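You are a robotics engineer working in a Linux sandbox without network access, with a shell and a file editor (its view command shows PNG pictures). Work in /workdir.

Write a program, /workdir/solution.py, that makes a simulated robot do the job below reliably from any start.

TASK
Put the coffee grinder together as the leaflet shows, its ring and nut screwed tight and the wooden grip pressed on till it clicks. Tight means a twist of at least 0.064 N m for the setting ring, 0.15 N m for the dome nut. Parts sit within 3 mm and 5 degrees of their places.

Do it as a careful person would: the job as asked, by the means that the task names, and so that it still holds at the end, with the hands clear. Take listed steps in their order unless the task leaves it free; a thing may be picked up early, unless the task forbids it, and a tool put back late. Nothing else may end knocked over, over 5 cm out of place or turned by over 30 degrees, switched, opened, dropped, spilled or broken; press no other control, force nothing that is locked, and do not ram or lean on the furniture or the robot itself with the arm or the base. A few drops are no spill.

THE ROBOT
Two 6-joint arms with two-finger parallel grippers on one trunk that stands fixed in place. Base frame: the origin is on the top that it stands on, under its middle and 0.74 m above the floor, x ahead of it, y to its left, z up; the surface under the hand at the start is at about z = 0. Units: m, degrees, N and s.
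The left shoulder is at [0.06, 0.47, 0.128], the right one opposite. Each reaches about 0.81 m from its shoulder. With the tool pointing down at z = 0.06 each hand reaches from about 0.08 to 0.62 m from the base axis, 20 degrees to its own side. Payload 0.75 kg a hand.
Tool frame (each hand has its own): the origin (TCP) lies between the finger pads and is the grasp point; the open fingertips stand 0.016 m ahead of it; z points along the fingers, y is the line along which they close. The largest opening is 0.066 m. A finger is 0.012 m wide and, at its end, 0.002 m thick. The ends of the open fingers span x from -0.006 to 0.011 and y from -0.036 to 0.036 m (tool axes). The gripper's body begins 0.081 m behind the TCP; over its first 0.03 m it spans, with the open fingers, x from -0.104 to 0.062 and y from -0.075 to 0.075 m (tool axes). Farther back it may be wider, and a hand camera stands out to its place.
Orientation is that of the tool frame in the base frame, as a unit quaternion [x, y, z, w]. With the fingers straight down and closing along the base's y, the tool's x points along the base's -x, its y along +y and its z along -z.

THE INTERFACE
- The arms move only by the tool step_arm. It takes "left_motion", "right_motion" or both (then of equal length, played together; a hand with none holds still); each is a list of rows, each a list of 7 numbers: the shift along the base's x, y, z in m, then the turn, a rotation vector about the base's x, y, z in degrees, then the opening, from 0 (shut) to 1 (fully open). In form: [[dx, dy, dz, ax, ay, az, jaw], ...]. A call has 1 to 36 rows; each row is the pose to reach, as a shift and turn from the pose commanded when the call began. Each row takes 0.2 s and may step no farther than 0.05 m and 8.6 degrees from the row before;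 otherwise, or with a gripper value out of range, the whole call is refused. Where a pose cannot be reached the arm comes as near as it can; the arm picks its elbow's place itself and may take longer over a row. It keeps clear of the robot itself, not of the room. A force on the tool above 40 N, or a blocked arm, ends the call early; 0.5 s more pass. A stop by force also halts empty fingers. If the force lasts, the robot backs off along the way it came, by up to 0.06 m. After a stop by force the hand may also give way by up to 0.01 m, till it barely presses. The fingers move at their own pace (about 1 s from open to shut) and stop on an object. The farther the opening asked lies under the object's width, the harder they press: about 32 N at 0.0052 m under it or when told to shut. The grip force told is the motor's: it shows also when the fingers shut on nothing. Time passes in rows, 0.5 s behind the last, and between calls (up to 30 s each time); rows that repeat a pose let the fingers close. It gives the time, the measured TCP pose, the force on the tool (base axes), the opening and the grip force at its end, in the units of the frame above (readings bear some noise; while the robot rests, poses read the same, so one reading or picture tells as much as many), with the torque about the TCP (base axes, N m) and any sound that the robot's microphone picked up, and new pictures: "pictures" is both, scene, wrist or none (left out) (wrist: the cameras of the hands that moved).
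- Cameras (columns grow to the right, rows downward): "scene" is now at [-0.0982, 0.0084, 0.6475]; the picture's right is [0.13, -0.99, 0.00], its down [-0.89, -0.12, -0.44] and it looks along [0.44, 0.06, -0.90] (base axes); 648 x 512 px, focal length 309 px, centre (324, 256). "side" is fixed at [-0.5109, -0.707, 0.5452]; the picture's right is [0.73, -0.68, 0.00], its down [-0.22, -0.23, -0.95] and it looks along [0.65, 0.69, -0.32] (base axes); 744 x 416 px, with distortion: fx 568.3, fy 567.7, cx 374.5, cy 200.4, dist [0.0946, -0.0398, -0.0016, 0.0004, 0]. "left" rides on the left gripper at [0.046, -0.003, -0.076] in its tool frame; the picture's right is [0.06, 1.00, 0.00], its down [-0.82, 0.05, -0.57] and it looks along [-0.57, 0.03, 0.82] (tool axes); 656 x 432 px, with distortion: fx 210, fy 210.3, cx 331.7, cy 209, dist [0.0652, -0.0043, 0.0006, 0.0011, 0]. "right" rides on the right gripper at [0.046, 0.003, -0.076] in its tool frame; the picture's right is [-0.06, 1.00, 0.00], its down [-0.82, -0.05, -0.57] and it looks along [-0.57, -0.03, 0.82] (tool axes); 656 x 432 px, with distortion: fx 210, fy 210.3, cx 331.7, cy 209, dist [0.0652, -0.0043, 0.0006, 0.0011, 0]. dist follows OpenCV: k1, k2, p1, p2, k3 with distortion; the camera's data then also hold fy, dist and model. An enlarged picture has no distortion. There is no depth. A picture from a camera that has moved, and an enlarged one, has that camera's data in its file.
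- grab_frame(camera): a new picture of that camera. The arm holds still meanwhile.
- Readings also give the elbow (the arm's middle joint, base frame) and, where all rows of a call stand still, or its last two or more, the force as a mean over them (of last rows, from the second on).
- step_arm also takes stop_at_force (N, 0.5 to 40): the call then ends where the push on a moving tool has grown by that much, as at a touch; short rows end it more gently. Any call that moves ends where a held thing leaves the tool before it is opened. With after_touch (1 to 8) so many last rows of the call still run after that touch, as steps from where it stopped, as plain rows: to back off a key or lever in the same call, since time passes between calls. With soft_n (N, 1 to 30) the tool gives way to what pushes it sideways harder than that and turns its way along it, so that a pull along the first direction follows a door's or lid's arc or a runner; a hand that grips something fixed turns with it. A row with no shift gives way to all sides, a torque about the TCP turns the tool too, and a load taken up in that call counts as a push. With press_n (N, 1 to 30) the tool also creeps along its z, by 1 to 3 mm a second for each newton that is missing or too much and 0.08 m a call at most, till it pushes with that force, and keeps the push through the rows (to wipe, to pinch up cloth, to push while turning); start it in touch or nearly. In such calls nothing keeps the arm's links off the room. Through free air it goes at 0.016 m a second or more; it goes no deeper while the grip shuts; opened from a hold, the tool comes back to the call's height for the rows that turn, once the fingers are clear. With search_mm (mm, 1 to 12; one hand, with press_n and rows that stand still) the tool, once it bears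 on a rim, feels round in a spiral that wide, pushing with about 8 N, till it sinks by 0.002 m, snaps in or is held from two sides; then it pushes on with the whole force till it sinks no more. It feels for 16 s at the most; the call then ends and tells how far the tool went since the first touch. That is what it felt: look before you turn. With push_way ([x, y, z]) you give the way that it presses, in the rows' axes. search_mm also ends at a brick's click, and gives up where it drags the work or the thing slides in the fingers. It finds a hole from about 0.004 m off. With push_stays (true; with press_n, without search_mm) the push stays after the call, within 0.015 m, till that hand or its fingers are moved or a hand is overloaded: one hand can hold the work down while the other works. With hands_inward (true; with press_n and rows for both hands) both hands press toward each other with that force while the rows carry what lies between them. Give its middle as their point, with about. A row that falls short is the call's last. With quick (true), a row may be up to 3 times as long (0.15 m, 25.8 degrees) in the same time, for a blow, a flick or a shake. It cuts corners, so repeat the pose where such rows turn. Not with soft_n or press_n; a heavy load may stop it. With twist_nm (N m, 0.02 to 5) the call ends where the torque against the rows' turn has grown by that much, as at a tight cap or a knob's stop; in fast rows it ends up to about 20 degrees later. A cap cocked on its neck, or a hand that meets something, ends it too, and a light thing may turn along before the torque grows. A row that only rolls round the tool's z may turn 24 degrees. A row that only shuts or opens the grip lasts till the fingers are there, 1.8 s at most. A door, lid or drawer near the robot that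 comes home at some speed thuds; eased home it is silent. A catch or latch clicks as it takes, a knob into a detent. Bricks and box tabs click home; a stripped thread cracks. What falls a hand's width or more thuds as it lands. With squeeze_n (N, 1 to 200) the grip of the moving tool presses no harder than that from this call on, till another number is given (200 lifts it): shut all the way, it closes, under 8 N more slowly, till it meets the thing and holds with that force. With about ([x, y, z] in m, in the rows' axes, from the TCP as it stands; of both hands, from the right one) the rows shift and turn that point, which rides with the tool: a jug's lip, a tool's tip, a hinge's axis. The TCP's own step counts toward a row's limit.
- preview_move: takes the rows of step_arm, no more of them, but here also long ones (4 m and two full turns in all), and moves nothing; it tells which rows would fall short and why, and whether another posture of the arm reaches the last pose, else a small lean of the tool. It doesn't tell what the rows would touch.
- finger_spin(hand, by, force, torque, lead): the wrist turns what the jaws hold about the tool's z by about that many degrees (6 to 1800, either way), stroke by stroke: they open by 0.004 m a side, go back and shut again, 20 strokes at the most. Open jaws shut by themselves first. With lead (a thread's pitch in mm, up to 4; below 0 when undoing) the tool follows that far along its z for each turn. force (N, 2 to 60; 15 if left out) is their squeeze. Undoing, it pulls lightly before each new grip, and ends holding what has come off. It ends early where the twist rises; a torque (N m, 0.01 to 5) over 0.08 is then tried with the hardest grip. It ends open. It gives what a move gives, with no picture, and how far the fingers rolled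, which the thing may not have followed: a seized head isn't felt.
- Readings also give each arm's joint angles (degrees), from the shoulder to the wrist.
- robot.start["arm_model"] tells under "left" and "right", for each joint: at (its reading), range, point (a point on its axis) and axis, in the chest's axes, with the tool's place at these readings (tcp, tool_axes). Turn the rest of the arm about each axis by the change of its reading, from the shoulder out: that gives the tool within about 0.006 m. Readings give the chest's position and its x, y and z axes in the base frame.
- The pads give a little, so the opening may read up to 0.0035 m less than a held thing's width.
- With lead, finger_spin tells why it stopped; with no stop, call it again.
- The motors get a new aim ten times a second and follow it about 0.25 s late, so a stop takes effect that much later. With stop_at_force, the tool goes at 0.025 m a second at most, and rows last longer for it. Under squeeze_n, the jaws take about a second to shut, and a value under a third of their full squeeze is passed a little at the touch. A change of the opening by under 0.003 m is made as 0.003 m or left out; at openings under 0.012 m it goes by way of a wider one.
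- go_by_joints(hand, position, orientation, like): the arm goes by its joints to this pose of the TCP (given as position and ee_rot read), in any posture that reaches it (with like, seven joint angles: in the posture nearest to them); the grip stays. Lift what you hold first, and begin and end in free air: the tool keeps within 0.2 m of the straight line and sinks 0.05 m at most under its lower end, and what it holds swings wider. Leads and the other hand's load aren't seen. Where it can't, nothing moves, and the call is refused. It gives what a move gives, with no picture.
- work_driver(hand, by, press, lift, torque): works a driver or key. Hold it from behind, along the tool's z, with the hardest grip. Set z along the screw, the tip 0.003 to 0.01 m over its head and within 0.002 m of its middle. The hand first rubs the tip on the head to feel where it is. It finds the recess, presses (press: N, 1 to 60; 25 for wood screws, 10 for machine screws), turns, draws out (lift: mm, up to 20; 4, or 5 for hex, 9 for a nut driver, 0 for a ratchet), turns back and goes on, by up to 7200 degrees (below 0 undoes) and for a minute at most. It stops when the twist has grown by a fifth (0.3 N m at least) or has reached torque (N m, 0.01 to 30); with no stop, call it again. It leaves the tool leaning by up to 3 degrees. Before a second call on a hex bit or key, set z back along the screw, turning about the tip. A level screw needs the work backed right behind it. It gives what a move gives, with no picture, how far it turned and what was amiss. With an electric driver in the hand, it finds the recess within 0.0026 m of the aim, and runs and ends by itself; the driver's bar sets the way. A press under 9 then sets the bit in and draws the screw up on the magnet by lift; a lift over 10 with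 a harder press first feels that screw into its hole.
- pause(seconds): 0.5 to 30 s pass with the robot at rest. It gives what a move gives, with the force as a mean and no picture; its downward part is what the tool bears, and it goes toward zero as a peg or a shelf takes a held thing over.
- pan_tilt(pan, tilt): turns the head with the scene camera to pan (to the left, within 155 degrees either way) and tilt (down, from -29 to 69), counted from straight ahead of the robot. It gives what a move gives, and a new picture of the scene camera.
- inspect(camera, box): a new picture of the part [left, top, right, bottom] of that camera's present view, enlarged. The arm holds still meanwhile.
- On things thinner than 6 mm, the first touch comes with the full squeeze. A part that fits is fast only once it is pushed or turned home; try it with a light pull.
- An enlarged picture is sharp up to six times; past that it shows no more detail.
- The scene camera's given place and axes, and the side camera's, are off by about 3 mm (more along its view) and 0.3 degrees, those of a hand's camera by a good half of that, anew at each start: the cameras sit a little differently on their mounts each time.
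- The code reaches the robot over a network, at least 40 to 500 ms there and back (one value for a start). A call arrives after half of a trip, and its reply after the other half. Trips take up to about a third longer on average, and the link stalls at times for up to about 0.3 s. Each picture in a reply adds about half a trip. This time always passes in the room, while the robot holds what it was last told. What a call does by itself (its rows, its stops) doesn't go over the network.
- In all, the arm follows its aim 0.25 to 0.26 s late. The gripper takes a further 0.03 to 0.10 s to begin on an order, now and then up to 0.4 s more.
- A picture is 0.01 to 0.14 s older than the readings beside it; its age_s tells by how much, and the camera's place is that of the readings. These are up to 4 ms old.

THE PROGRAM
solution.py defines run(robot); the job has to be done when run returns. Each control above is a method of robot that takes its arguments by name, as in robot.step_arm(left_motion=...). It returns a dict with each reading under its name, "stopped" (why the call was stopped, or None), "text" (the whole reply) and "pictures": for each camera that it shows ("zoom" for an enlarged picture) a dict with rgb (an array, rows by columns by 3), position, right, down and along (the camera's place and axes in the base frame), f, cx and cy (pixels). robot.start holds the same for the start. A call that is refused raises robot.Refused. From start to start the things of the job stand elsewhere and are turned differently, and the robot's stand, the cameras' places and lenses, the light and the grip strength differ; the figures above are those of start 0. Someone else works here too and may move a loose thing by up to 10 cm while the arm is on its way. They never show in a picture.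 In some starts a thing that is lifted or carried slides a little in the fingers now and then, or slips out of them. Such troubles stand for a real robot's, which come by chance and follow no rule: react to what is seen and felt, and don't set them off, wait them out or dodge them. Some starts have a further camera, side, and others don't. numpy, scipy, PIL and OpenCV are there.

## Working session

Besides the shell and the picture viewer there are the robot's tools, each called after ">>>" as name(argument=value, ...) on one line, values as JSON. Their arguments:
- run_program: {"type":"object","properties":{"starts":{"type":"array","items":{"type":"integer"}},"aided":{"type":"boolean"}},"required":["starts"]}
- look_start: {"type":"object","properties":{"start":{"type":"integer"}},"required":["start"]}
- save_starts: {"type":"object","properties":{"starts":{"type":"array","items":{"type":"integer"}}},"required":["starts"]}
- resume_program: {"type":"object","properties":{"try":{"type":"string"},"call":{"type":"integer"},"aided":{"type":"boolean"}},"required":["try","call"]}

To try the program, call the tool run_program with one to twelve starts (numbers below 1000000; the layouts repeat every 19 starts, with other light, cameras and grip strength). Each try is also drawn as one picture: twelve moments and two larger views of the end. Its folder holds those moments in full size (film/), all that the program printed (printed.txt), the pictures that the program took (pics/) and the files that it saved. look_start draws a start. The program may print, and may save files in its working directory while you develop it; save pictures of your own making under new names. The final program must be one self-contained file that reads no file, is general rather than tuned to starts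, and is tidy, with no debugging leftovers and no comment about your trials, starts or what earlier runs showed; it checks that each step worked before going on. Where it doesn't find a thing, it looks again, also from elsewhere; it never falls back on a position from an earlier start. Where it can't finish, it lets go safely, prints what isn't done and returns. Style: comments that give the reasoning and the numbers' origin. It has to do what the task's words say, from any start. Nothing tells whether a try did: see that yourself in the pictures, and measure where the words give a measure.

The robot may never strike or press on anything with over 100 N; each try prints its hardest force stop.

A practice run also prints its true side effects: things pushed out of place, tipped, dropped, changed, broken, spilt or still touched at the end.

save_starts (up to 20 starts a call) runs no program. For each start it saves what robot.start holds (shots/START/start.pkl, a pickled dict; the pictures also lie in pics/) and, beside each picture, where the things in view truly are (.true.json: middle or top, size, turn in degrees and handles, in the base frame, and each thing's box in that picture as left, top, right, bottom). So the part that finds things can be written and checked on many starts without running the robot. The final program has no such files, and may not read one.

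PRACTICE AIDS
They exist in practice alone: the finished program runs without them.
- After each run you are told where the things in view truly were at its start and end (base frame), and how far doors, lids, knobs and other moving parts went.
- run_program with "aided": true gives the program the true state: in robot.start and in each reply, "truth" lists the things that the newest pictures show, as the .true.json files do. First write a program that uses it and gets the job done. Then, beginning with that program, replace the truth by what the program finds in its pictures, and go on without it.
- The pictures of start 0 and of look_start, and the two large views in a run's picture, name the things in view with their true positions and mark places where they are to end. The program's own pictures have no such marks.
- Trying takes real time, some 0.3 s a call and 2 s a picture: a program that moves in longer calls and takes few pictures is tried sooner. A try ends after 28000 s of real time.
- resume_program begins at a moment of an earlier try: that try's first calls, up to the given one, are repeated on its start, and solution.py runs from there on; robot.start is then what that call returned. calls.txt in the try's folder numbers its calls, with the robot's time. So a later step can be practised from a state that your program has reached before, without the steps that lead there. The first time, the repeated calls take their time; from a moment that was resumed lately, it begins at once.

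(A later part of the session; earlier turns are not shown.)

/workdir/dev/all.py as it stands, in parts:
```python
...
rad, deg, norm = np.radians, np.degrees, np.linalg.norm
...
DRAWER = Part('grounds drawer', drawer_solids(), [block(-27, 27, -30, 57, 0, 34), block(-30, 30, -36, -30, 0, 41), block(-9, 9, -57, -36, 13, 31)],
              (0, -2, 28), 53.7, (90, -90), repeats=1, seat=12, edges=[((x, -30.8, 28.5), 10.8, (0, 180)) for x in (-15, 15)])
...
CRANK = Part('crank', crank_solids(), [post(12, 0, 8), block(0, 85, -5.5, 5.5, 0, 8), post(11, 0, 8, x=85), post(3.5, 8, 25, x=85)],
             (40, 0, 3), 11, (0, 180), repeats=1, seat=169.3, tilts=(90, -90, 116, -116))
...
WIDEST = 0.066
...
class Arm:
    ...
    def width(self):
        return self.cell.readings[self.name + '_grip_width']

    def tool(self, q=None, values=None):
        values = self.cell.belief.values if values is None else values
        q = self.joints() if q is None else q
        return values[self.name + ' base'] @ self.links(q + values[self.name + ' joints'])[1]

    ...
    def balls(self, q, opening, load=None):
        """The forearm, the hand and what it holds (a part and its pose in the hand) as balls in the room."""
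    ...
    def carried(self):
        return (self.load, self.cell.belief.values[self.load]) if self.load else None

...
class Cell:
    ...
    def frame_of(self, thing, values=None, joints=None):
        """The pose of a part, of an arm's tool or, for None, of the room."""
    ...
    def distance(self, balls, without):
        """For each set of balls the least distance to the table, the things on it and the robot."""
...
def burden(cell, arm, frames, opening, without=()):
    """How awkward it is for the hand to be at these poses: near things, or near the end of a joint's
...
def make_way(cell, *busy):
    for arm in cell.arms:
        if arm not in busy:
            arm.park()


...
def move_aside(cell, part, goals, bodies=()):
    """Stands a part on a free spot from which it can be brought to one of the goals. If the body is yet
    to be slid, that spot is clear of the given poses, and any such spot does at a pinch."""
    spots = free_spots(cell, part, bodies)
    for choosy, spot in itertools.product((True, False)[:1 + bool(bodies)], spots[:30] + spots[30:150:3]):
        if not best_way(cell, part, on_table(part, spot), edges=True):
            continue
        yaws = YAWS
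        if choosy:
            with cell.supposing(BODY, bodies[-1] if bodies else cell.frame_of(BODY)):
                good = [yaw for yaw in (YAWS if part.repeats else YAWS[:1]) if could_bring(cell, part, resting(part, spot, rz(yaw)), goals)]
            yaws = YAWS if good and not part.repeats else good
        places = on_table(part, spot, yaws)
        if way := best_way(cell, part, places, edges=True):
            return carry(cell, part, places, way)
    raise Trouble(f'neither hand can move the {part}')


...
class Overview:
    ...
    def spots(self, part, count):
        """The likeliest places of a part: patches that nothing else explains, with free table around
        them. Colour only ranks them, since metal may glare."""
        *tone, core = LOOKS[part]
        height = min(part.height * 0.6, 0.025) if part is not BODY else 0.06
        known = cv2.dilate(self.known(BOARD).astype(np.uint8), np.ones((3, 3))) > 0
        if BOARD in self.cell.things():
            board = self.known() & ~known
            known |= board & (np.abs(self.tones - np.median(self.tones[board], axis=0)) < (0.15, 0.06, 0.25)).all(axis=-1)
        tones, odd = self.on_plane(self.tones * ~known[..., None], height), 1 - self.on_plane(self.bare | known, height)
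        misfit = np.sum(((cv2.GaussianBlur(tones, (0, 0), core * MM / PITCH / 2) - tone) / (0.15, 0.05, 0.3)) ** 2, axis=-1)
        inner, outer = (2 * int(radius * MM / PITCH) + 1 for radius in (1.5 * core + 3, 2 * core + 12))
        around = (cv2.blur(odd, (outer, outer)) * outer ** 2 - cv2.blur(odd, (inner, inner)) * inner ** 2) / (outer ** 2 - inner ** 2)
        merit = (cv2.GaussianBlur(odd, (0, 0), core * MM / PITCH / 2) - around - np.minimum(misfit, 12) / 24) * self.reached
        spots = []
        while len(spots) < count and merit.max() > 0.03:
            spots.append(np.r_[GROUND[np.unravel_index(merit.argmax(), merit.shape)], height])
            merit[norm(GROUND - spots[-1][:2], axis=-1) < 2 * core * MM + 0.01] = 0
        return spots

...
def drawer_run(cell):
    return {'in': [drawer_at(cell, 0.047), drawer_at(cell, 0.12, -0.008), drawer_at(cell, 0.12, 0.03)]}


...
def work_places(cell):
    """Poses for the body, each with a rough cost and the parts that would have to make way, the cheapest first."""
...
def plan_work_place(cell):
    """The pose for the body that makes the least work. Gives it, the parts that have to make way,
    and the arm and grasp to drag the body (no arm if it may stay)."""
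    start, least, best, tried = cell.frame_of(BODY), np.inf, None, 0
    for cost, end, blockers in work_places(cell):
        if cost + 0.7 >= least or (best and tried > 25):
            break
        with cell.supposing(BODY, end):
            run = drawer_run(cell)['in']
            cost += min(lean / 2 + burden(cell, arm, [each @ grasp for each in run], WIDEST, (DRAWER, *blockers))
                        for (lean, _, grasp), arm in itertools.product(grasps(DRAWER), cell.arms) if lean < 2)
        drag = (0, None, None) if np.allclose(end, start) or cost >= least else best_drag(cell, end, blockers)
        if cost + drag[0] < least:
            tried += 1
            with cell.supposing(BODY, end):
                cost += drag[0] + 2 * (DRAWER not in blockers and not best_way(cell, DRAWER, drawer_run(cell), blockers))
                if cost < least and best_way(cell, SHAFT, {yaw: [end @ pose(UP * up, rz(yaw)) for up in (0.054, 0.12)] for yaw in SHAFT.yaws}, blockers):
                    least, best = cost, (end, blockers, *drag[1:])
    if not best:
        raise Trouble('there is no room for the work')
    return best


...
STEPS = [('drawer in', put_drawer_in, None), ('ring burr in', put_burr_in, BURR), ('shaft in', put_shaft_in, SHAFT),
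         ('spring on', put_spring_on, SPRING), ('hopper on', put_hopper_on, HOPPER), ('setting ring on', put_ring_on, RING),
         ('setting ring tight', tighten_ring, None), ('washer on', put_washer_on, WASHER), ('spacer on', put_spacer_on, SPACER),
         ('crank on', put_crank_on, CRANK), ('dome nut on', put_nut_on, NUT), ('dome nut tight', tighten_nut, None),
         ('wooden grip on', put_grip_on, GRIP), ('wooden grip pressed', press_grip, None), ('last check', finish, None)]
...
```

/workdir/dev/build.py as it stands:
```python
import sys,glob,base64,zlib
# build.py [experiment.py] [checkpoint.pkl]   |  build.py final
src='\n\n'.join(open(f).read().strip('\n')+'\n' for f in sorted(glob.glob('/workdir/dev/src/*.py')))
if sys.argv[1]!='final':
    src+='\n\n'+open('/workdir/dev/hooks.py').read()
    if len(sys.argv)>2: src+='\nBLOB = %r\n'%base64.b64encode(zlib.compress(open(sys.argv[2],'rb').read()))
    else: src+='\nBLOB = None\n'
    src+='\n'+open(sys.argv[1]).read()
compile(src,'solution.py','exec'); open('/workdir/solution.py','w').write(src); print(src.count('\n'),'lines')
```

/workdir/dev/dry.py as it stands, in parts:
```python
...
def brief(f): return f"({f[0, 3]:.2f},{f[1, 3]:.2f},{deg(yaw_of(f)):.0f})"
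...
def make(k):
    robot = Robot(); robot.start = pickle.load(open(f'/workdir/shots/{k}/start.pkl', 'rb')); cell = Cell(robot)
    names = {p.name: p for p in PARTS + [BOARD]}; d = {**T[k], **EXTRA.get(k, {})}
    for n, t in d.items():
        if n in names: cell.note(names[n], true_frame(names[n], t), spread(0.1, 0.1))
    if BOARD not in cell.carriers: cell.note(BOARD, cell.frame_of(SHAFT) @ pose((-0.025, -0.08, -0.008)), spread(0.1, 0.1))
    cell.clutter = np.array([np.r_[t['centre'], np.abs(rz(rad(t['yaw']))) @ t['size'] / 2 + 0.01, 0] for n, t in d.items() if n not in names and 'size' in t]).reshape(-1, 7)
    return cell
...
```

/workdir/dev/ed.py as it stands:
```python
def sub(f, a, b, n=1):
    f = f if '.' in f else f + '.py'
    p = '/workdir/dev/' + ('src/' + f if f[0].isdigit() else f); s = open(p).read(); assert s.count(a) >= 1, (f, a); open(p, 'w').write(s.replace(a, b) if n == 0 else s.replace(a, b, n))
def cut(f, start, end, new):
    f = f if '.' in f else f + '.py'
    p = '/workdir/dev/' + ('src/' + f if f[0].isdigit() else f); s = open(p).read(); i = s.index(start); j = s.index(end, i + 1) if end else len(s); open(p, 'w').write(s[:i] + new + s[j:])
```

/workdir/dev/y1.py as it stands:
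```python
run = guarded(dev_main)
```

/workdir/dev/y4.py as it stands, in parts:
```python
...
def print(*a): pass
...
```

```bash
cd /workdir/dev; cat > e7.py <<'E'
from ed import *
sub('78_room', '''            run = drawer_run(cell)['in']
            cost += min(lean / 2 + burden(cell, arm, [each @ grasp for each in run], WIDEST, (DRAWER, *blockers))
''', '''            run = drawer_run(cell)['in']
            cost += min(lean / 2 + burden(cell, arm, [each @ grasp for each in run], WIDEST, (DRAWER, *blockers)) + 2 * too_far[arm]
''')
sub('78_room', '''    for cost, end, blockers in work_places(cell):
''', '''    too_far = {arm: norm((cell.frame_of(DRAWER)[:3, 3] - arm.shoulder)[:2]) > 0.62 for arm in cell.arms}  # it would have to change hands
    for cost, end, blockers in work_places(cell):
''')
sub('70_hands', "spots[:30] + spots[30:150:3]", "spots[:30] + spots[30::3] + spots[31::3]")
E
python3 e7.py; (python3 dry.py 17 0 1 3 4 6 8 10 13 > d1.txt 2>&1 &  python3 dry.py 2 5 7 9 11 12 14 15 16 18 > d2.txt 2>&1; wait); cat d1.txt d2.txt | cut -c1-330
```

```text
17 (0.40,0.33,-29) burr:l-30 ASIDE(0.08,0.16,-30) hopper:l-30 ASIDE(0.12,-0.10,-150) ring:r15 ASIDE(0.42,-0.06,0) body:l0 DRAG(0.21,0.07,-169) drawer:l0 ASIDE(0.18,0.26,-60) drawer:l15 burr:l30 shaft:r15 spring:l0 hopper:l30 ring:r15 washer:r15 spacer:l0 crank:r15 nut:l0 pr0.0 grip:l-30 TROUBLE the left hand finds no free way | 
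0 (0.35,0.11,-63) body:l0 DRAG(0.31,0.07,177) drawer:l-15 burr:l-30 shaft:r30 spring:r30 hopper:l30 ring:l-15 washer:l15 spacer:r45 crank:l30 nut:l0 pr0.0 grip:l15 pr0.0 SPINnut | 519s cpu 19
1 (0.33,0.19,117) body:l0 DRAG(0.29,0.05,157) drawer:l45 ASIDE(0.12,0.16,180) drawer:l30 burr:l0 shaft:r30 spring:r30 hopper:l30 ring:r30 washer:r30 spacer:l-30 crank:r-15 nut:l15 pr0.0 grip:r45 pr0.0 SPINnut | 573s cpu 28
3 (0.22,0.13,-86) body:l0 DRAG(0.21,0.11,-166) drawer:l0 ASIDE(0.20,0.30,-150) drawer:l30 burr:l-30 shaft:r30 spring:r30 hopper:l0 ring:l0 washer:r30 spacer:r45 crank:r-30 nut:r30 pr0.0 grip:l-15 pr0.0 SPINnut | 541s cpu 25
4 (0.37,0.14,-82) crank:l-30 ASIDE(0.12,0.16,150) spacer:l-15 ASIDE(0.14,0.08,90) body:l0 DRAG(0.27,0.05,178) drawer:l-15 burr:l0 shaft:r15 spring:l0 hopper:l0 ring:l0 washer:r15 spacer:l30 crank:l30 nut:l15 pr0.0 grip:r15 pr0.0 SPINnut | 548s cpu 52
6 (0.27,0.02,-100) body:l0 DRAG(0.23,0.03,-160) drawer:l15 burr:l-30 shaft:r15 spring:r15 hopper:l0 ring:l0 washer:r15 spacer:r15 crank:r0 nut:r15 pr0.0 grip:r15 pr0.0 SPINnut | 525s cpu 16
8 (0.33,0.09,-15) body:l0 DRAG(0.31,0.05,-155) drawer:l15 burr:l0 shaft:r30 spring:r30 hopper:l0 ring:r30 washer:r30 spacer:r30 crank:l15 ASIDE(0.10,0.16,-30) crank:r30 nut:r30 pr0.0 grip:l30 pr0.0 SPINnut | 572s cpu 15
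10 (0.14,0.24,68) crank:r15 ASIDE(0.14,-0.20,120) nut:r-15 ASIDE(0.14,-0.04,60) body:l0 DRAG(0.21,0.09,88) drawer:l-15 burr:l0 shaft:r30 spring:l0 hopper:l0 ring:l0 washer:l0 spacer:l0 crank:r-30 ASIDE(0.14,-0.12,-120) crank:l45 nut:r30 pr0.0 grip:r15 pr0.0 SPINnut | 578s cpu 17
13 (0.33,0.20,119) body:l0 DRAG(0.21,0.15,99) drawer:l45/ burr:l0 shaft:l15 spring:l0 hopper:l0 ring:l0 washer:l0 spacer:l15 crank:r30 nut:l30 pr0.1 grip:r30 pr0.1 SPINnut | 501s cpu 20
2 (0.28,0.04,-51) body:l0 DRAG(0.27,0.05,-151) drawer:l15 burr:l0 shaft:r15 spring:r15 hopper:l0 ring:r-30 washer:r15 spacer:l0 crank:r-15 nut:r15 pr0.1 grip:r15 pr0.1 SPINnut | 536s cpu 16
5 (0.32,0.03,-7) body:l0 DRAG(0.23,0.03,153) drawer:l-15 burr:l-15 shaft:r15 spring:r15 hopper:l0 ring:r-30 washer:r15 spacer:r15 crank:r0 nut:l0 pr0.0 grip:l30 pr0.0 SPINnut | 567s cpu 18
7 (0.26,0.13,-19) body:l0 DRAG(0.21,0.13,1) drawer:l-15 burr:l0 shaft:r30 spring:l0 hopper:l30 ring:l0 washer:l45 spacer:l0 crank:r-30/ nut:r45 pr0.0 grip:r15 pr0.0 SPINnut SPINnut | 519s cpu 14
9 (0.32,0.08,-84) body:l0 DRAG(0.33,0.09,-124) drawer:l-15 burr:l0 shaft:r30 spring:r30 hopper:l0 ring:l30 washer:l30 spacer:r30 crank:l15 nut:r30 pr0.1 grip:l15 pr0.1 SPINnut | 528s cpu 14
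11 (0.29,0.05,8) body:l0 DRAG(0.31,0.07,-132) drawer:l15/ burr:l0 shaft:r30 spring:r30 hopper:l-15 ring:l0 washer:r30 spacer:l15 crank:l-30 nut:r30 pr0.0 grip:r15 pr0.0 SPINnut | 520s cpu 19
12 (0.20,0.16,-178) body:l0 DRAG(0.21,0.13,-178) drawer:l-15 burr:l0 shaft:r30 spring:l0 hopper:l0 ring:l15 washer:l45 spacer:l0 crank:r15 ASIDE(0.14,-0.02,-60) crank:r-30 nut:l-15 pr0.0 grip:l0 pr0.0 SPINnut | 522s cpu 21
14 (0.18,0.10,118) ring:l0 ASIDE(0.36,-0.02,180) body:l0 DRAG(0.21,0.09,118) drawer:l-15 burr:l0 shaft:r30 spring:l0 hopper:l0 ring:l0 washer:l15 spacer:l15 crank:l45 nut:l0 pr0.0 grip:l0 pr0.0 SPINnut | 496s cpu 13
15 (0.20,0.21,178) spring:l-15 ASIDE(0.14,0.02,-150) ring:r15 ASIDE(0.28,-0.04,-120) body:l0 DRAG(0.21,0.13,178) drawer:l30 burr:l0 shaft:r30 spring:l-15 hopper:l15 ring:l0 washer:l15 spacer:l-15 crank:l15/ nut:l-15 pr0.0 grip:l0 pr0.0 SPINnut | 538s cpu 33
16 (0.20,-0.01,126) body:l0 DRAG(0.21,-0.03,146) drawer:l-15 burr:l0 shaft:r15 spring:r0 hopper:r30 ring:l15 washer:r0 spacer:r0 crank:r0 nut:r0 pl0.0 grip:r15 pl0.0 SPINnut | 516s cpu 12
18 (0.31,0.08,34) body:l0 DRAG(0.29,0.05,-146) drawer:l30/ burr:l0 shaft:r30 spring:r30 hopper:l15 ring:l0 washer:r15 spacer:r30 crank:r15 nut:r30 pr0.0 grip:r30 pr0.0 SPINnut | 524s cpu 25
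```

```bash
cd /workdir/dev; cat > d7.py <<'E'
from dry import *
import dry, traceback
cell = make(17); make_way(cell)
try:
    for name, step, part in STEPS: step(cell)
except Trouble as t:
    tb = sys.exc_info()[2]
    while tb.tb_next: print(tb.tb_frame.f_code.co_name, end=' > '); tb = tb.tb_next
    v = tb.tb_frame.f_locals; arm = v['self']
    print(deg(v['start']), deg(v['goal']), v['ends'] * 1000, np.array(v['places']) * 1000, arm.load, brief(cell.frame_of(CRANK)))
    print([(round(a * 1000), round(b * 1000)) for a, b, _ in v['options']])
    path = v['path']
    for q in path[::2]:
        b = arm.balls(q, arm.width(), arm.carried()); d = np.array([cell.distance(x[None, None], (arm,))[0] for x in b]); i = d.argmin()
        print((arm.tool(q)[:3, 3] * 1000).round(), round(d[i] * 1000), (b[i] * 1000).round())
    print(cell.clutter * 1000)
E
python3 d7.py | cut -c1-600
```

```text
<module> > put_grip_on > put_on > fetch > take > close_on > close_on > travel > [ 68.7  13.7  72.5   0.   93.9 139.8] [ 47.2  53.3  38.8 -29.3  94.3 -78.4] [16.9 15.1] [[215.3  70.9 225.8]
 [508.6 129.3  76.3]] None (0.21,0.07,-64)
[(-16, 1), (-26, -3), (-17, 2), (-15, 2), (-22, -3), (-19, 2), (-15, 3), (-24, -3), (-19, 0), (-18, 3), (-22, 0), (-18, 3), (-21, 0), (-21, 0), (-21, 0), (-20, 3), (-20, 3), (-20, 3), (-21, 1), (-21, 1), (-21, 1), (-21, 0), (-21, 0), (-21, 0), (-20, 3), (-20, 3), (-20, 3), (-16, 1), (-26, -3), (-17, 2), (-16, 0), (-22, -2), (-16, 1), (-18, 1), (-22, -1), (-18, 1), (-21, 0), (-21, 0), (-21, 0), (-21, 0), (-21, 0), (-21, 0), (-21, 0), (-21, 0), (-21, 0), (-20, 0), (-20, 0), (-20, 0), (-21, 0), (-21, 0), (-21, 0), (-21, 0), (-21, 0), (-21, 0), (-16, 1), (-26, -3), (-17, 2), (-29, -14), (-50, -32)
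[226.  70. 223.] 10 [206.  71. 206.   0.]
[248.  70. 216.] 4 [229.  77. 200.   0.]
[270.  71. 210.] 25 [247.  86. 207.   1.]
[292.  73. 203.] 48 [272.  88. 211.   1.]
[314.  77. 197.] 56 [288.  21. 235.   3.]
[336.  81. 190.] 58 [284.  29. 237.   3.]
[357.  86. 184.] 61 [294.  24. 259.  20.]
[378.  93. 177.] 66 [303.  41. 250.  20.]
[398. 101. 170.] 65 [416. 125. 283.  20.]
[419. 109. 164.] 48 [446. 117. 277.  20.]
[438. 119. 157.] 39 [465. 135. 253.   4.]
[457. 130. 150.] 31 [442. 141. 244.  23.]
[476. 141. 143.] 9 [470. 145. 239.  23.]
[497. 137. 109.] 10 [488. 161. 105.   0.]
[[ 597.   393.   133.   110.2  221.7  142.5    0. ]
 [ 250.  -407.    46.    12.    40.    48.     0. ]
 [ 335.  -407.    46.    12.    40.    48.     0. ]]
```

```bash
cd /workdir/dev; python3 - <<'E'
from ed import *
sub('75_find', "            known |= board & (", "            known |= board.any() and board & (")
E
python3 build.py y1.py
```

```text
2647 lines
```

>>> run_program(starts=[87,88,89,90,91,93,94,95,98,96,99,105], aided=true)

```text
start 87: the program ran to its end; ended at 1287 s after 709 calls; force stops 0; side effects: none; picture: runs/031_start87/film.png
truly, at the start (base frame, m): grinder body middle [0.292, 0.051, 0.049], turned 8.0 degrees; grounds drawer middle [0.119, 0.173, 0.02], turned -165.0 degrees; ring burr middle [0.258, 0.277, 0.012], turned -96.0 degrees; burr shaft middle [0.375, -0.218, 0.075], turned -93.0 degrees; spring middle [0.399, -0.098, 0.012], turned -177.0 degrees; copper hopper middle [0.376, 0.352, 0.03], turned -45.0 degrees; star washer middle [0.318, -0.16, 0.02], turned -93.0 degrees; spacer middle [0.27, -0.075, 0.007], turned 32.0 degrees; crank middle [0.165, 0.033, 0.013], turned 112.0 degrees; setting ring middle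 [0.325, 0.203, 0.007], turned 28.0 degrees; dome nut middle [0.264, -0.338, 0.01], turned -129.0 degrees; wooden grip middle [0.46, -0.057, 0.018], turned -180.0 degrees; parts board middle [0.296, -0.189, 0.015], turned -93.0 degrees; grinder leaflet middle [0.559, 0.29, 0.133], turned -90.0 degrees; amber pane middle [0.37, -0.457, 0.046], turned -90.0 degrees; leaf pane middle [0.285, -0.457, 0.046], turned -90.0 degrees
truly, at the end (base frame, m): grinder body middle [0.305, 0.068, 0.049], turned -155.0 degrees; grounds drawer middle [0.297, 0.085, 0.032], turned -155.0 degrees; ring burr middle [0.306, 0.069, 0.087], turned -155.0 degrees; burr shaft middle [0.306, 0.068, 0.121], turned -161.0 degrees; spring middle [0.306, 0.068, 0.11], turned 114.0 degrees; copper hopper middle [0.306, 0.068, 0.119], turned 25.0 degrees; star washer middle [0.306, 0.068, 0.154], turned -65.0 degrees; spacer middle [0.306, 0.068, 0.163], turned -18.0 degrees; crank middle [0.268, 0.049, 0.182], turned -154.0 degrees; setting ring middle [0.306, 0.068, 0.146], turned -101.0 degrees; dome nut middle [0.305, 0.067, 0.187], turned 161.0 degrees; wooden grip middle [0.229, 0.03, 0.196], turned 87.0 degrees; tulip pane middle [0.2, -0.543, 0.046], turned -90.0 degrees; amber pane middle [0.285, -0.543, 0.046], turned -90.0 degrees; blue pane middle [0.37, -0.543, 0.046], turned -90.0 degrees; blue pane middle [0.2, -0.457, 0.046], turned -90.0 degrees
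truly, parts that move: hall door handle turns from 0 (shut) to 40 (open) degrees: -0 at the start, -0 to -0 on the way, -0 at the end
calls 709 real 2942

start 88: the program ran to its end; ended at 1327 s after 637 calls; force stops 0; side effects: none; picture: runs/031_start88/film.png
truly, at the start (base frame, m): grinder body middle [0.201, 0.162, 0.049], turned -178.0 degrees; grounds drawer middle [0.259, 0.314, 0.02], turned -78.0 degrees; ring burr middle [0.122, 0.301, 0.012], turned 161.0 degrees; burr shaft middle [0.39, -0.246, 0.075], turned -112.0 degrees; spring middle [0.465, 0.072, 0.012], turned -82.0 degrees; copper hopper middle [0.275, 0.48, 0.03], turned 152.0 degrees; star washer middle [0.355, -0.172, 0.02], turned -112.0 degrees; spacer middle [0.347, 0.178, 0.007], turned 36.0 degrees; crank middle [0.228, -0.183, 0.029], turned 159.0 degrees; setting ring middle [0.528, 0.098, 0.007], turned -164.0 degrees; dome nut middle [0.3, 0.03, 0.01], turned 135.0 degrees; wooden grip middle [0.424, 0.299, 0.018], turned 5.0 degrees; parts board middle [0.325, -0.193, 0.015], turned -112.0 degrees; leaf pane middle [0.335, -0.407, 0.046], turned -90.0 degrees; blue pane middle [0.25, -0.407, 0.046], turned -90.0 degrees; amber pane middle [0.42, -0.407, 0.046], turned -90.0 degrees
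truly, at the end (base frame, m): grinder body middle [0.212, 0.134, 0.049], turned -178.0 degrees; grounds drawer middle [0.212, 0.152, 0.032], turned -178.0 degrees; ring burr middle [0.212, 0.133, 0.087], turned -177.0 degrees; burr shaft middle [0.212, 0.133, 0.121], turned 173.0 degrees; spring middle [0.212, 0.133, 0.11], turned -125.0 degrees; copper hopper middle [0.212, 0.133, 0.119], turned -178.0 degrees; star washer middle [0.212, 0.133, 0.154], turned -132.0 degrees; spacer middle [0.212, 0.133, 0.163], turned 3.0 degrees; crank middle [0.17, 0.132, 0.182], turned -179.0 degrees; setting ring middle [0.212, 0.133, 0.146], turned -83.0 degrees; dome nut middle [0.211, 0.133, 0.188], turned 48.0 degrees; wooden grip middle [0.126, 0.13, 0.196], turned 72.0 degrees; tulip pane middle [0.25, -0.493, 0.046], turned -90.0 degrees; amber pane middle [0.335, -0.493, 0.046], turned -90.0 degrees; blue pane middle [0.42, -0.493, 0.046], turned -90.0 degrees; blue pane middle [0.25, -0.407, 0.046], turned -90.0 degrees
truly, parts that move: hall door handle turns from 0 (shut) to 40 (open) degrees: -0 at the start, -0 to -0 on the way, -0 at the end
calls 637 real 2840

start 89: the program ran to its end; ended at 322 s after 247 calls; force stops 0; side effects: none; picture: runs/031_start89/film.png
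truly, at the start (base frame, m): grinder body middle [0.327, 0.197, 0.049], turned 119.0 degrees; grounds drawer middle [0.107, 0.32, 0.02], turned 96.0 degrees; ring burr middle [0.118, 0.615, 0.012], turned -133.0 degrees; burr shaft middle [0.324, -0.034, 0.075], turned -97.0 degrees; spring middle [0.478, 0.202, 0.012], turned 36.0 degrees; copper hopper middle [0.343, 0.559, 0.03], turned 107.0 degrees; star washer middle [0.271, 0.028, 0.02], turned -97.0 degrees; spacer middle [0.101, 0.246, 0.007], turned -158.0 degrees; crank middle [0.467, 0.004, 0.013], turned -167.0 degrees; setting ring middle [0.272, 0.381, 0.007], turned -62.0 degrees; dome nut middle [0.299, -0.12, 0.01], turned -27.0 degrees; wooden grip middle [0.291, -0.174, 0.018], turned 72.0 degrees; amber pane middle [0.285, -0.343, 0.046], turned -90.0 degrees; blue pane middle [0.37, -0.343, 0.046], turned -90.0 degrees; tulip pane middle [0.2, -0.343, 0.046], turned -90.0 degrees; grinder leaflet middle [0.553, 0.496, 0.133], turned -89.0 degrees
truly, at the end (base frame, m): grinder body middle [0.219, 0.152, 0.049], turned 98.0 degrees; grounds drawer middle [0.237, 0.154, 0.032], turned 98.0 degrees; ring burr middle [0.118, 0.615, 0.012], turned -133.0 degrees; burr shaft middle [0.324, -0.034, 0.075], turned -97.0 degrees; spring middle [0.478, 0.202, 0.012], turned 36.0 degrees; copper hopper middle [0.343, 0.559, 0.03], turned 107.0 degrees; star washer middle [0.271, 0.028, 0.02], turned -97.0 degrees; spacer middle [0.101, 0.246, 0.007], turned -158.0 degrees; crank middle [0.467, 0.004, 0.013], turned -167.0 degrees; setting ring middle [0.272, 0.381, 0.007], turned -62.0 degrees; dome nut middle [0.299, -0.12, 0.01], turned -27.0 degrees; wooden grip middle [0.291, -0.174, 0.018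], turned 72.0 degrees; tulip pane middle [0.2, -0.343, 0.046], turned -90.0 degrees; amber pane middle [0.285, -0.343, 0.046], turned -90.0 degrees
Trouble: the left hand was stopped on its way.
Trouble: the left hand was stopped on its way.
Trouble: the left hand was stopped on its way.
Trouble: the left hand was stopped on its way.
FAILED Trouble('the left hand was stopped on its way')
calls 245 real 681

start 90: the program ran to its end; ended at 1260 s after 722 calls; force stops 0; side effects: none; picture: runs/031_start90/film.png
truly, at the start (base frame, m): grinder body middle [0.177, 0.096, 0.049], turned 118.0 degrees; grounds drawer middle [0.361, 0.22, 0.02], turned 172.0 degrees; ring burr middle [0.236, 0.24, 0.012], turned 137.0 degrees; burr shaft middle [0.349, -0.156, 0.075], turned -87.0 degrees; spring middle [0.292, -0.017, 0.012], turned 65.0 degrees; copper hopper middle [0.233, 0.549, 0.03], turned -11.0 degrees; star washer middle [0.286, -0.105, 0.02], turned -87.0 degrees; spacer middle [0.464, 0.022, 0.007], turned -60.0 degrees; crank middle [0.212, -0.25, 0.013], turned -91.0 degrees; setting ring middle [0.328, 0.109, 0.007], turned -67.0 degrees; dome nut middle [0.444, 0.145, 0.01], turned -35.0 degrees; wooden grip middle [0.449, 0.089, 0.018], turned -52.0 degrees; parts board middle [0.268, -0.136, 0.015], turned -87.0 degrees; leaf pane middle [0.335, -0.357, 0.046], turned -90.0 degrees; amber pane middle [0.42, -0.357, 0.046], turned -90.0 degrees; blue pane middle [0.25, -0.357, 0.046], turned -90.0 degrees
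truly, at the end (base frame, m): grinder body middle [0.215, 0.087, 0.049], turned 119.0 degrees; grounds drawer middle [0.231, 0.095, 0.032], turned 119.0 degrees; ring burr middle [0.215, 0.087, 0.087], turned 119.0 degrees; burr shaft middle [0.215, 0.088, 0.121], turned 118.0 degrees; spring middle [0.215, 0.088, 0.11], turned -131.0 degrees; copper hopper middle [0.215, 0.087, 0.119], turned -61.0 degrees; star washer middle [0.215, 0.088, 0.154], turned -61.0 degrees; spacer middle [0.215, 0.088, 0.163], turned -97.0 degrees; crank middle [0.193, 0.124, 0.182], turned 120.0 degrees; setting ring middle [0.215, 0.087, 0.146], turned 51.0 degrees; dome nut middle [0.215, 0.088, 0.187], turned 75.0 degrees; wooden grip middle [0.172, 0.162, 0.195], turned -147.0 degrees; tulip pane middle [0.25, -0.443, 0.046], turned -90.0 degrees; amber pane middle [0.335, -0.443, 0.046], turned -90.0 degrees; blue pane middle [0.42, -0.443, 0.046], turned -90.0 degrees; blue pane middle [0.25, -0.357, 0.046], turned -90.0 degrees
truly, parts that move: hall door handle turns from 0 (shut) to 40 (open) degrees: -0 at the start, -0 to -0 on the way, -0 at the end
Trouble: the grounds drawer is not where it was.
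calls 722 real 2737

start 91: the program ran to its end; ended at 1501 s after 728 calls; force stops 0; side effects: none; picture: runs/031_start91/film.png
truly, at the start (base frame, m): grinder body middle [0.195, 0.21, 0.049], turned 178.0 degrees; grounds drawer middle [0.342, 0.472, 0.02], turned -93.0 degrees; ring burr middle [0.196, 0.342, 0.012], turned -95.0 degrees; burr shaft middle [0.294, -0.197, 0.075], turned -111.0 degrees; spring middle [0.157, 0.073, 0.012], turned 178.0 degrees; copper hopper middle [0.336, 0.251, 0.03], turned 118.0 degrees; star washer middle [0.257, -0.125, 0.02], turned -111.0 degrees; spacer middle [0.42, 0.081, 0.007], turned 174.0 degrees; crank middle [0.132, -0.065, 0.02], turned 144.0 degrees; setting ring middle [0.233, 0.096, 0.007], turned -78.0 degrees; dome nut middle [0.222, -0.007, 0.01], turned -102.0 degrees; wooden grip middle [0.339, 0.023, 0.018], turned 32.0 degrees; parts board middle [0.228, -0.146, 0.015], turned -111.0 degrees; grinder leaflet middle [0.536, 0.345, 0.133], turned -91.0 degrees; leaf pane middle [0.285, -0.357, 0.046], turned -90.0 degrees; amber pane middle [0.37, -0.357, 0.046], turned -90.0 degrees
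truly, at the end (base frame, m): grinder body middle [0.218, 0.129, 0.049], turned 179.0 degrees; grounds drawer middle [0.219, 0.147, 0.032], turned 179.0 degrees; ring burr middle [0.219, 0.129, 0.087], turned 178.0 degrees; burr shaft middle [0.218, 0.129, 0.121], turned 178.0 degrees; spring middle [0.218, 0.129, 0.11], turned 54.0 degrees; copper hopper middle [0.218, 0.129, 0.119], turned 178.0 degrees; star washer middle [0.218, 0.129, 0.154], turned -91.0 degrees; spacer middle [0.218, 0.129, 0.163], turned -146.0 degrees; crank middle [0.175, 0.13, 0.182], turned 178.0 degrees; setting ring middle [0.218, 0.129, 0.146], turned -111.0 degrees; dome nut middle [0.217, 0.129, 0.187], turned 44.0 degrees; wooden grip middle [0.132, 0.132, 0.196], turned -84.0 degrees; tulip pane middle [0.2, -0.443, 0.046], turned -90.0 degrees; amber pane middle [0.285, -0.443, 0.046], turned -90.0 degrees; blue pane middle [0.37, -0.443, 0.046], turned -90.0 degrees; pane rack middle [0.285, -0.4, 0.01], turned -90.0 degrees
calls 728 real 3078

start 93: the program ran to its end; ended at 1694 s after 735 calls; force stops 0; side effects: none; picture: runs/031_start93/film.png
truly, at the start (base frame, m): grinder body middle [0.396, 0.332, 0.049], turned -29.0 degrees; grounds drawer middle [0.203, 0.425, 0.02], turned -10.0 degrees; ring burr middle [0.2, 0.148, 0.012], turned -75.0 degrees; burr shaft middle [0.368, -0.195, 0.075], turned -112.0 degrees; spring middle [0.33, 0.024, 0.012], turned -45.0 degrees; copper hopper middle [0.349, 0.144, 0.03], turned -3.0 degrees; star washer middle [0.334, -0.121, 0.02], turned -112.0 degrees; spacer middle [0.356, -0.024, 0.007], turned -92.0 degrees; crank middle [0.283, -0.222, 0.013], turned 173.0 degrees; setting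 ring middle [0.201, 0.068, 0.007], turned 66.0 degrees; dome nut middle [0.385, 0.018, 0.01], turned 3.0 degrees; wooden grip middle [0.514, 0.137, 0.018], turned -50.0 degrees; parts board middle [0.304, -0.141, 0.015], turned -112.0 degrees; grinder leaflet middle [0.597, 0.393, 0.133], turned -89.0 degrees; blue pane middle [0.25, -0.407, 0.046], turned -90.0 degrees; leaf pane middle [0.335, -0.407, 0.046], turned -90.0 degrees
truly, at the end (base frame, m): grinder body middle [0.214, 0.065, 0.049], turned -170.0 degrees; grounds drawer middle [0.211, 0.083, 0.032], turned -170.0 degrees; ring burr middle [0.215, 0.064, 0.087], turned 10.0 degrees; burr shaft middle [0.214, 0.065, 0.121], turned -176.0 degrees; spring middle [0.214, 0.065, 0.11], turned -48.0 degrees; copper hopper middle [0.215, 0.064, 0.119], turned 10.0 degrees; star washer middle [0.215, 0.064, 0.154], turned -80.0 degrees; spacer middle [0.215, 0.064, 0.163], turned -40.0 degrees; crank middle [0.173, 0.056, 0.182], turned -169.0 degrees; setting ring middle [0.215, 0.064, 0.146], turned 0.0 degrees; dome nut middle [0.214, 0.064, 0.187], turned -169.0 degrees; wooden grip middle [0.131, 0.048, 0.196], turned 43.0 degrees; tulip pane middle [0.25, -0.493, 0.046], turned -90.0 degrees; amber pane middle [0.335, -0.493, 0.046], turned -90.0 degrees; blue pane middle [0.42, -0.493, 0.046], turned -90.0 degrees; blue pane middle [0.25, -0.407, 0.046], turned -90.0 degrees
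truly, parts that move: hall door handle turns from 0 (shut) to 40 (open) degrees: -0 at the start, -0 to -0 on the way, -0 at the end
calls 735 real 3597

start 94: the program ran to its end; ended at 1282 s after 720 calls; force stops 0; side effects: none; picture: runs/031_start94/film.png
truly, at the start (base frame, m): grinder body middle [0.314, 0.076, 0.049], turned 34.0 degrees; grounds drawer middle [0.039, 0.228, 0.02], turned 49.0 degrees; ring burr middle [0.305, 0.225, 0.012], turned -68.0 degrees; burr shaft middle [0.338, -0.29, 0.075], turned -119.0 degrees; spring middle [0.401, -0.069, 0.012], turned 59.0 degrees; copper hopper middle [0.34, 0.394, 0.03], turned -168.0 degrees; star washer middle [0.312, -0.212, 0.02], turned -119.0 degrees; spacer middle [0.454, -0.052, 0.007], turned -15.0 degrees; crank middle [0.259, -0.159, 0.021], turned -138.0 degrees; setting ring middle [0.187, 0.231, 0.007], turned -118.0 degrees; dome nut middle [0.121, -0.085, 0.01], turned -70.0 degrees; wooden grip middle [0.158, 0.024, 0.018], turned -140.0 degrees; parts board middle [0.28, -0.229, 0.015], turned -119.0 degrees; leaf pane middle [0.285, -0.457, 0.046], turned -90.0 degrees; amber pane middle [0.37, -0.457, 0.046], turned -90.0 degrees; blue pane middle [0.2, -0.457, 0.046], turned -90.0 degrees
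truly, at the end (base frame, m): grinder body middle [0.292, 0.045, 0.049], turned -154.0 degrees; grounds drawer middle [0.284, 0.062, 0.032], turned -154.0 degrees; ring burr middle [0.292, 0.045, 0.087], turned -154.0 degrees; burr shaft middle [0.291, 0.045, 0.121], turned -162.0 degrees; spring middle [0.292, 0.045, 0.11], turned 2.0 degrees; copper hopper middle [0.292, 0.045, 0.119], turned -154.0 degrees; star washer middle [0.292, 0.045, 0.154], turned -110.0 degrees; spacer middle [0.292, 0.045, 0.163], turned 3.0 degrees; crank middle [0.253, 0.027, 0.182], turned -155.0 degrees; setting ring middle [0.292, 0.045, 0.146], turned -127.0 degrees; dome nut middle [0.291, 0.044, 0.187], turned 70.0 degrees; wooden grip middle [0.214, 0.008, 0.195], turned 99.0 degrees; tulip pane middle [0.2, -0.543, 0.046], turned -90.0 degrees; amber pane middle [0.285, -0.543, 0.046], turned -90.0 degrees; blue pane middle [0.37, -0.543, 0.046], turned -90.0 degrees; blue pane middle [0.2, -0.457, 0.046], turned -90.0 degrees
Trouble: the left hand cannot go straight there.
calls 720 real 3091

start 95: the program ran to its end; ended at 1323 s after 745 calls; force stops 0; side effects: none; picture: runs/031_start95/film.png
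truly, at the start (base frame, m): grinder body middle [0.351, 0.108, 0.049], turned -63.0 degrees; grounds drawer middle [0.215, 0.287, 0.02], turned 30.0 degrees; ring burr middle [0.082, 0.331, 0.012], turned -63.0 degrees; burr shaft middle [0.332, -0.161, 0.075], turned -104.0 degrees; spring middle [0.458, -0.105, 0.012], turned 55.0 degrees; copper hopper middle [0.408, 0.33, 0.03], turned -23.0 degrees; star washer middle [0.287, -0.093, 0.02], turned -104.0 degrees; spacer middle [0.526, 0.054, 0.007], turned -111.0 degrees; crank middle [0.15, -0.034, 0.013], turned -118.0 degrees; setting ring middle [0.411, 0.229, 0.007], turned 106.0 degrees; dome nut middle [0.22, 0.182, 0.01], turned 87.0 degrees; wooden grip middle [0.179, 0.1, 0.018], turned 140.0 degrees; parts board middle [0.26, -0.118, 0.015], turned -104.0 degrees; leaf pane middle [0.335, -0.407, 0.046], turned -90.0 degrees; amber pane middle [0.42, -0.407, 0.046], turned -90.0 degrees; blue pane middle [0.25, -0.407, 0.046], turned -90.0 degrees
truly, at the end (base frame, m): grinder body middle [0.301, 0.053, 0.049], turned 176.0 degrees; grounds drawer middle [0.302, 0.071, 0.032], turned 176.0 degrees; ring burr middle [0.302, 0.052, 0.087], turned -5.0 degrees; burr shaft middle [0.301, 0.052, 0.121], turned 166.0 degrees; spring middle [0.301, 0.052, 0.11], turned -40.0 degrees; copper hopper middle [0.302, 0.052, 0.119], turned -4.0 degrees; star washer middle [0.302, 0.052, 0.154], turned -94.0 degrees; spacer middle [0.301, 0.052, 0.163], turned 167.0 degrees; crank middle [0.259, 0.057, 0.182], turned 173.0 degrees; setting ring middle [0.302, 0.052, 0.146], turned 109.0 degrees; dome nut middle [0.301, 0.052, 0.187], turned -40.0 degrees; wooden grip middle [0.216, 0.062, 0.196],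 turned 68.0 degrees; tulip pane middle [0.25, -0.493, 0.046], turned -90.0 degrees; amber pane middle [0.335, -0.493, 0.046], turned -90.0 degrees; blue pane middle [0.42, -0.493, 0.046], turned -90.0 degrees; blue pane middle [0.25, -0.407, 0.046], turned -90.0 degrees
truly, parts that move: hall door handle turns from 0 (shut) to 40 (open) degrees: -0 at the start, -0 to -0 on the way, -0 at the end
Trouble: the grounds drawer is not where it was.
calls 745 real 2843

start 98: the program ran to its end; ended at 829 s after 473 calls; force stops 0; side effects: none; picture: runs/031_start98/film.png
truly, at the start (base frame, m): grinder body middle [0.216, 0.126, 0.049], turned -86.0 degrees; grounds drawer middle [0.154, 0.274, 0.02], turned -70.0 degrees; ring burr middle [0.019, 0.301, 0.012], turned -138.0 degrees; burr shaft middle [0.243, -0.251, 0.075], turned -96.0 degrees; spring middle [0.358, -0.155, 0.012], turned 144.0 degrees; copper hopper middle [0.353, 0.216, 0.03], turned 6.0 degrees; star washer middle [0.189, -0.19, 0.02], turned -96.0 degrees; spacer middle [0.08, 0.033, 0.007], turned -161.0 degrees; crank middle [0.461, -0.201, 0.013], turned 4.0 degrees; setting ring middle [0.341, 0.044, 0.007], turned 52.0 degrees; dome nut middle [0.129, 0.003, 0.01], turned -83.0 degrees; wooden grip middle [0.254, -0.027, 0.018], turned 82.0 degrees; parts board middle [0.166, -0.217, 0.015], turned -96.0 degrees; grinder leaflet middle [0.559, 0.29, 0.133], turned -90.0 degrees; leaf pane middle [0.285, -0.457, 0.046], turned -90.0 degrees; amber pane middle [0.37, -0.457, 0.046], turned -90.0 degrees
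truly, at the end (base frame, m): grinder body middle [0.219, 0.109, 0.049], turned -169.0 degrees; grounds drawer middle [0.216, 0.127, 0.032], turned -169.0 degrees; ring burr middle [0.219, 0.109, 0.087], turned -169.0 degrees; burr shaft middle [0.219, 0.109, 0.121], turned -62.0 degrees; spring middle [0.219, 0.109, 0.11], turned -162.0 degrees; copper hopper middle [0.219, 0.11, 0.119], turned -170.0 degrees; star washer middle [0.219, 0.11, 0.154], turned -124.0 degrees; spacer middle [0.218, 0.11, 0.163], turned 153.0 degrees; crank middle [0.461, -0.201, 0.013], turned 4.0 degrees; setting ring middle [0.219, 0.11, 0.146], turned 41.0 degrees; dome nut middle [0.129, 0.003, 0.01], turned -83.0 degrees; wooden grip middle [0.254, -0.027, 0.018], turned 82.0 degrees; tulip pane middle [0.2, -0.543, 0.046], turned -90.0 degrees; amber pane middle [0.285, -0.543, 0.046], turned -90.0 degrees; blue pane middle [0.37, -0.543, 0.046], turned -90.0 degrees; blue pane middle [0.2, -0.457, 0.046], turned -90.0 degrees
truly, parts that move: hall door handle turns from 0 (shut) to 40 (open) degrees: -0 at the start, -0 to -0 on the way, -0 at the end
Trouble: the right hand finds no free way.
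Trouble: the right hand finds no free way.
Trouble: the right hand finds no free way.
Trouble: the right hand finds no free way.
FAILED Trouble('the right hand finds no free way')
calls 473 real 1575

start 96: the program ran to its end; ended at 1526 s after 799 calls; force stops 0; side effects: none; picture: runs/031_start96/film.png
truly, at the start (base frame, m): grinder body middle [0.327, 0.189, 0.049], turned 117.0 degrees; grounds drawer middle [0.121, 0.075, 0.02], turned -103.0 degrees; ring burr middle [0.229, 0.522, 0.012], turned -5.0 degrees; burr shaft middle [0.422, -0.164, 0.075], turned -88.0 degrees; spring middle [0.492, -0.149, 0.012], turned 31.0 degrees; copper hopper middle [0.409, 0.399, 0.03], turned -21.0 degrees; star washer middle [0.36, -0.112, 0.02], turned -88.0 degrees; spacer middle [0.465, 0.231, 0.007], turned -154.0 degrees; crank middle [0.305, -0.219, 0.013], turned 11.0 degrees; setting ring middle [0.182, -0.012, 0.007], turned 6.0 degrees; dome nut middle [0.464, 0.005, 0.01], turned -117.0 degrees; wooden grip middle [0.432, 0.07, 0.018], turned 54.0 degrees; parts board middle [0.341, -0.142, 0.015], turned -88.0 degrees; blue pane middle [0.25, -0.407, 0.046], turned -90.0 degrees; leaf pane middle [0.335, -0.407, 0.046], turned -90.0 degrees; amber pane middle [0.42, -0.407, 0.046], turned -90.0 degrees
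truly, at the end (base frame, m): grinder body middle [0.286, 0.067, 0.049], turned 137.0 degrees; grounds drawer middle [0.299, 0.08, 0.032], turned 137.0 degrees; ring burr middle [0.286, 0.067, 0.087], turned -43.0 degrees; burr shaft middle [0.286, 0.067, 0.121], turned 131.0 degrees; spring middle [0.285, 0.068, 0.11], turned -83.0 degrees; copper hopper middle [0.286, 0.067, 0.119], turned -43.0 degrees; star washer middle [0.286, 0.067, 0.154], turned -89.0 degrees; spacer middle [0.286, 0.068, 0.163], turned 11.0 degrees; crank middle [0.255, 0.096, 0.182], turned 138.0 degrees; setting ring middle [0.286, 0.067, 0.146], turned -23.0 degrees; dome nut middle [0.286, 0.068, 0.187], turned 3.0 degrees; wooden grip middle [0.223, 0.125, 0.196], turned -53.0 degrees; tulip pane middle [0.25, -0.493, 0.046], turned -90.0 degrees; amber pane middle [0.335, -0.493, 0.046], turned -90.0 degrees; blue pane middle [0.42, -0.493, 0.046], turned -90.0 degrees; blue pane middle [0.25, -0.407, 0.046], turned -90.0 degrees
truly, parts that move: hall door handle turns from 0 (shut) to 40 (open) degrees: -0 at the start, -0 to -0 on the way, -0 at the end
Trouble: the fingers missed the dome nut.
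calls 799 real 3495

start 99: the program ran to its end; ended at 1381 s after 719 calls; force stops 0; side effects: none; picture: runs/031_start99/film.png
truly, at the start (base frame, m): grinder body middle [0.366, 0.14, 0.049], turned -82.0 degrees; grounds drawer middle [0.238, 0.354, 0.02], turned 108.0 degrees; ring burr middle [0.234, 0.466, 0.012], turned 167.0 degrees; burr shaft middle [0.366, -0.239, 0.075], turned -115.0 degrees; spring middle [0.414, 0.034, 0.012], turned 124.0 degrees; copper hopper middle [0.415, 0.359, 0.03], turned -146.0 degrees; star washer middle [0.335, -0.164, 0.02], turned -115.0 degrees; spacer middle [0.221, 0.071, 0.007], turned 37.0 degrees; crank middle [0.214, 0.006, 0.013], turned -169.0 degrees; setting ring middle [0.191, 0.172, 0.007], turned 123.0 degrees; dome nut middle [0.474, 0.056, 0.01], turned -1.0 degrees; wooden grip middle [0.476, -0.05, 0.018], turned 4.0 degrees; parts board middle [0.304, -0.182, 0.015], turned -115.0 degrees; leaf pane middle [0.335, -0.407, 0.046], turned -90.0 degrees; blue pane middle [0.25, -0.407, 0.046], turned -90.0 degrees; amber pane middle [0.42, -0.407, 0.046], turned -90.0 degrees
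truly, at the end (base frame, m): grinder body middle [0.274, 0.044, 0.049], turned 176.0 degrees; grounds drawer middle [0.276, 0.062, 0.032], turned 176.0 degrees; ring burr middle [0.275, 0.044, 0.087], turned 176.0 degrees; burr shaft middle [0.274, 0.044, 0.121], turned 170.0 degrees; spring middle [0.274, 0.044, 0.11], turned -20.0 degrees; copper hopper middle [0.274, 0.044, 0.119], turned 176.0 degrees; star washer middle [0.274, 0.044, 0.154], turned -94.0 degrees; spacer middle [0.274, 0.044, 0.163], turned 119.0 degrees; crank middle [0.232, 0.047, 0.182], turned 176.0 degrees; setting ring middle [0.274, 0.044, 0.146], turned 148.0 degrees; dome nut middle [0.274, 0.044, 0.187], turned 131.0 degrees; wooden grip middle [0.189, 0.05, 0.196], turned -92.0 degrees; tulip pane middle [0.25, -0.493, 0.046], turned -90.0 degrees; amber pane middle [0.335, -0.493, 0.046], turned -90.0 degrees; blue pane middle [0.42, -0.493, 0.046], turned -90.0 degrees; blue pane middle [0.25, -0.407, 0.046], turned -90.0 degrees
truly, parts that move: hall door handle turns from 0 (shut) to 40 (open) degrees: -0 at the start, -0 to -0 on the way, -0 at the end
calls 719 real 2881

start 105: the program ran to its end; ended at 1451 s after 746 calls; force stops 0; side effects: none; picture: runs/031_start105/film.png
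truly, at the start (base frame, m): grinder body middle [0.145, 0.236, 0.049], turned 68.0 degrees; grounds drawer middle [0.412, 0.136, 0.02], turned 128.0 degrees; ring burr middle [0.319, 0.561, 0.012], turned 0.0 degrees; burr shaft middle [0.394, -0.078, 0.075], turned -89.0 degrees; spring middle [0.373, 0.281, 0.012], turned -115.0 degrees; copper hopper middle [0.389, 0.404, 0.03], turned 145.0 degrees; star washer middle [0.333, -0.024, 0.02], turned -89.0 degrees; spacer middle [0.418, 0.035, 0.007], turned -163.0 degrees; crank middle [0.274, 0.075, 0.013], turned 118.0 degrees; setting ring middle [0.312, 0.253, 0.007], turned 175.0 degrees; dome nut middle [0.181, 0.11, 0.01], turned 19.0 degrees; wooden grip middle [0.267, -0.186, 0.018], turned -35.0 degrees; amber pane middle [0.335, -0.393, 0.046], turned -90.0 degrees; tulip pane middle [0.25, -0.393, 0.046], turned -90.0 degrees; blue pane middle [0.42, -0.393, 0.046], turned -90.0 degrees; leaf pane middle [0.335, -0.307, 0.046], turned -90.0 degrees
truly, at the end (base frame, m): grinder body middle [0.218, 0.088, 0.049], turned 69.0 degrees; grounds drawer middle [0.235, 0.082, 0.032], turned 69.0 degrees; ring burr middle [0.218, 0.088, 0.087], turned -111.0 degrees; burr shaft middle [0.218, 0.088, 0.121], turned 65.0 degrees; spring middle [0.219, 0.089, 0.11], turned -68.0 degrees; copper hopper middle [0.218, 0.088, 0.119], turned 69.0 degrees; star washer middle [0.219, 0.088, 0.154], turned -111.0 degrees; spacer middle [0.219, 0.088, 0.163], turned -179.0 degrees; crank middle [0.235, 0.127, 0.182], turned 67.0 degrees; setting ring middle [0.218, 0.088, 0.146], turned 154.0 degrees; dome nut middle [0.219, 0.088, 0.187], turned 111.0 degrees; wooden grip middle [0.252, 0.167, 0.196], turned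 173.0 degrees; tulip pane middle [0.25, -0.393, 0.046], turned -90.0 degrees; amber pane middle [0.335, -0.393, 0.046], turned -90.0 degrees; blue pane middle [0.42, -0.393, 0.046], turned -90.0 degrees
calls 746 real 3243
```

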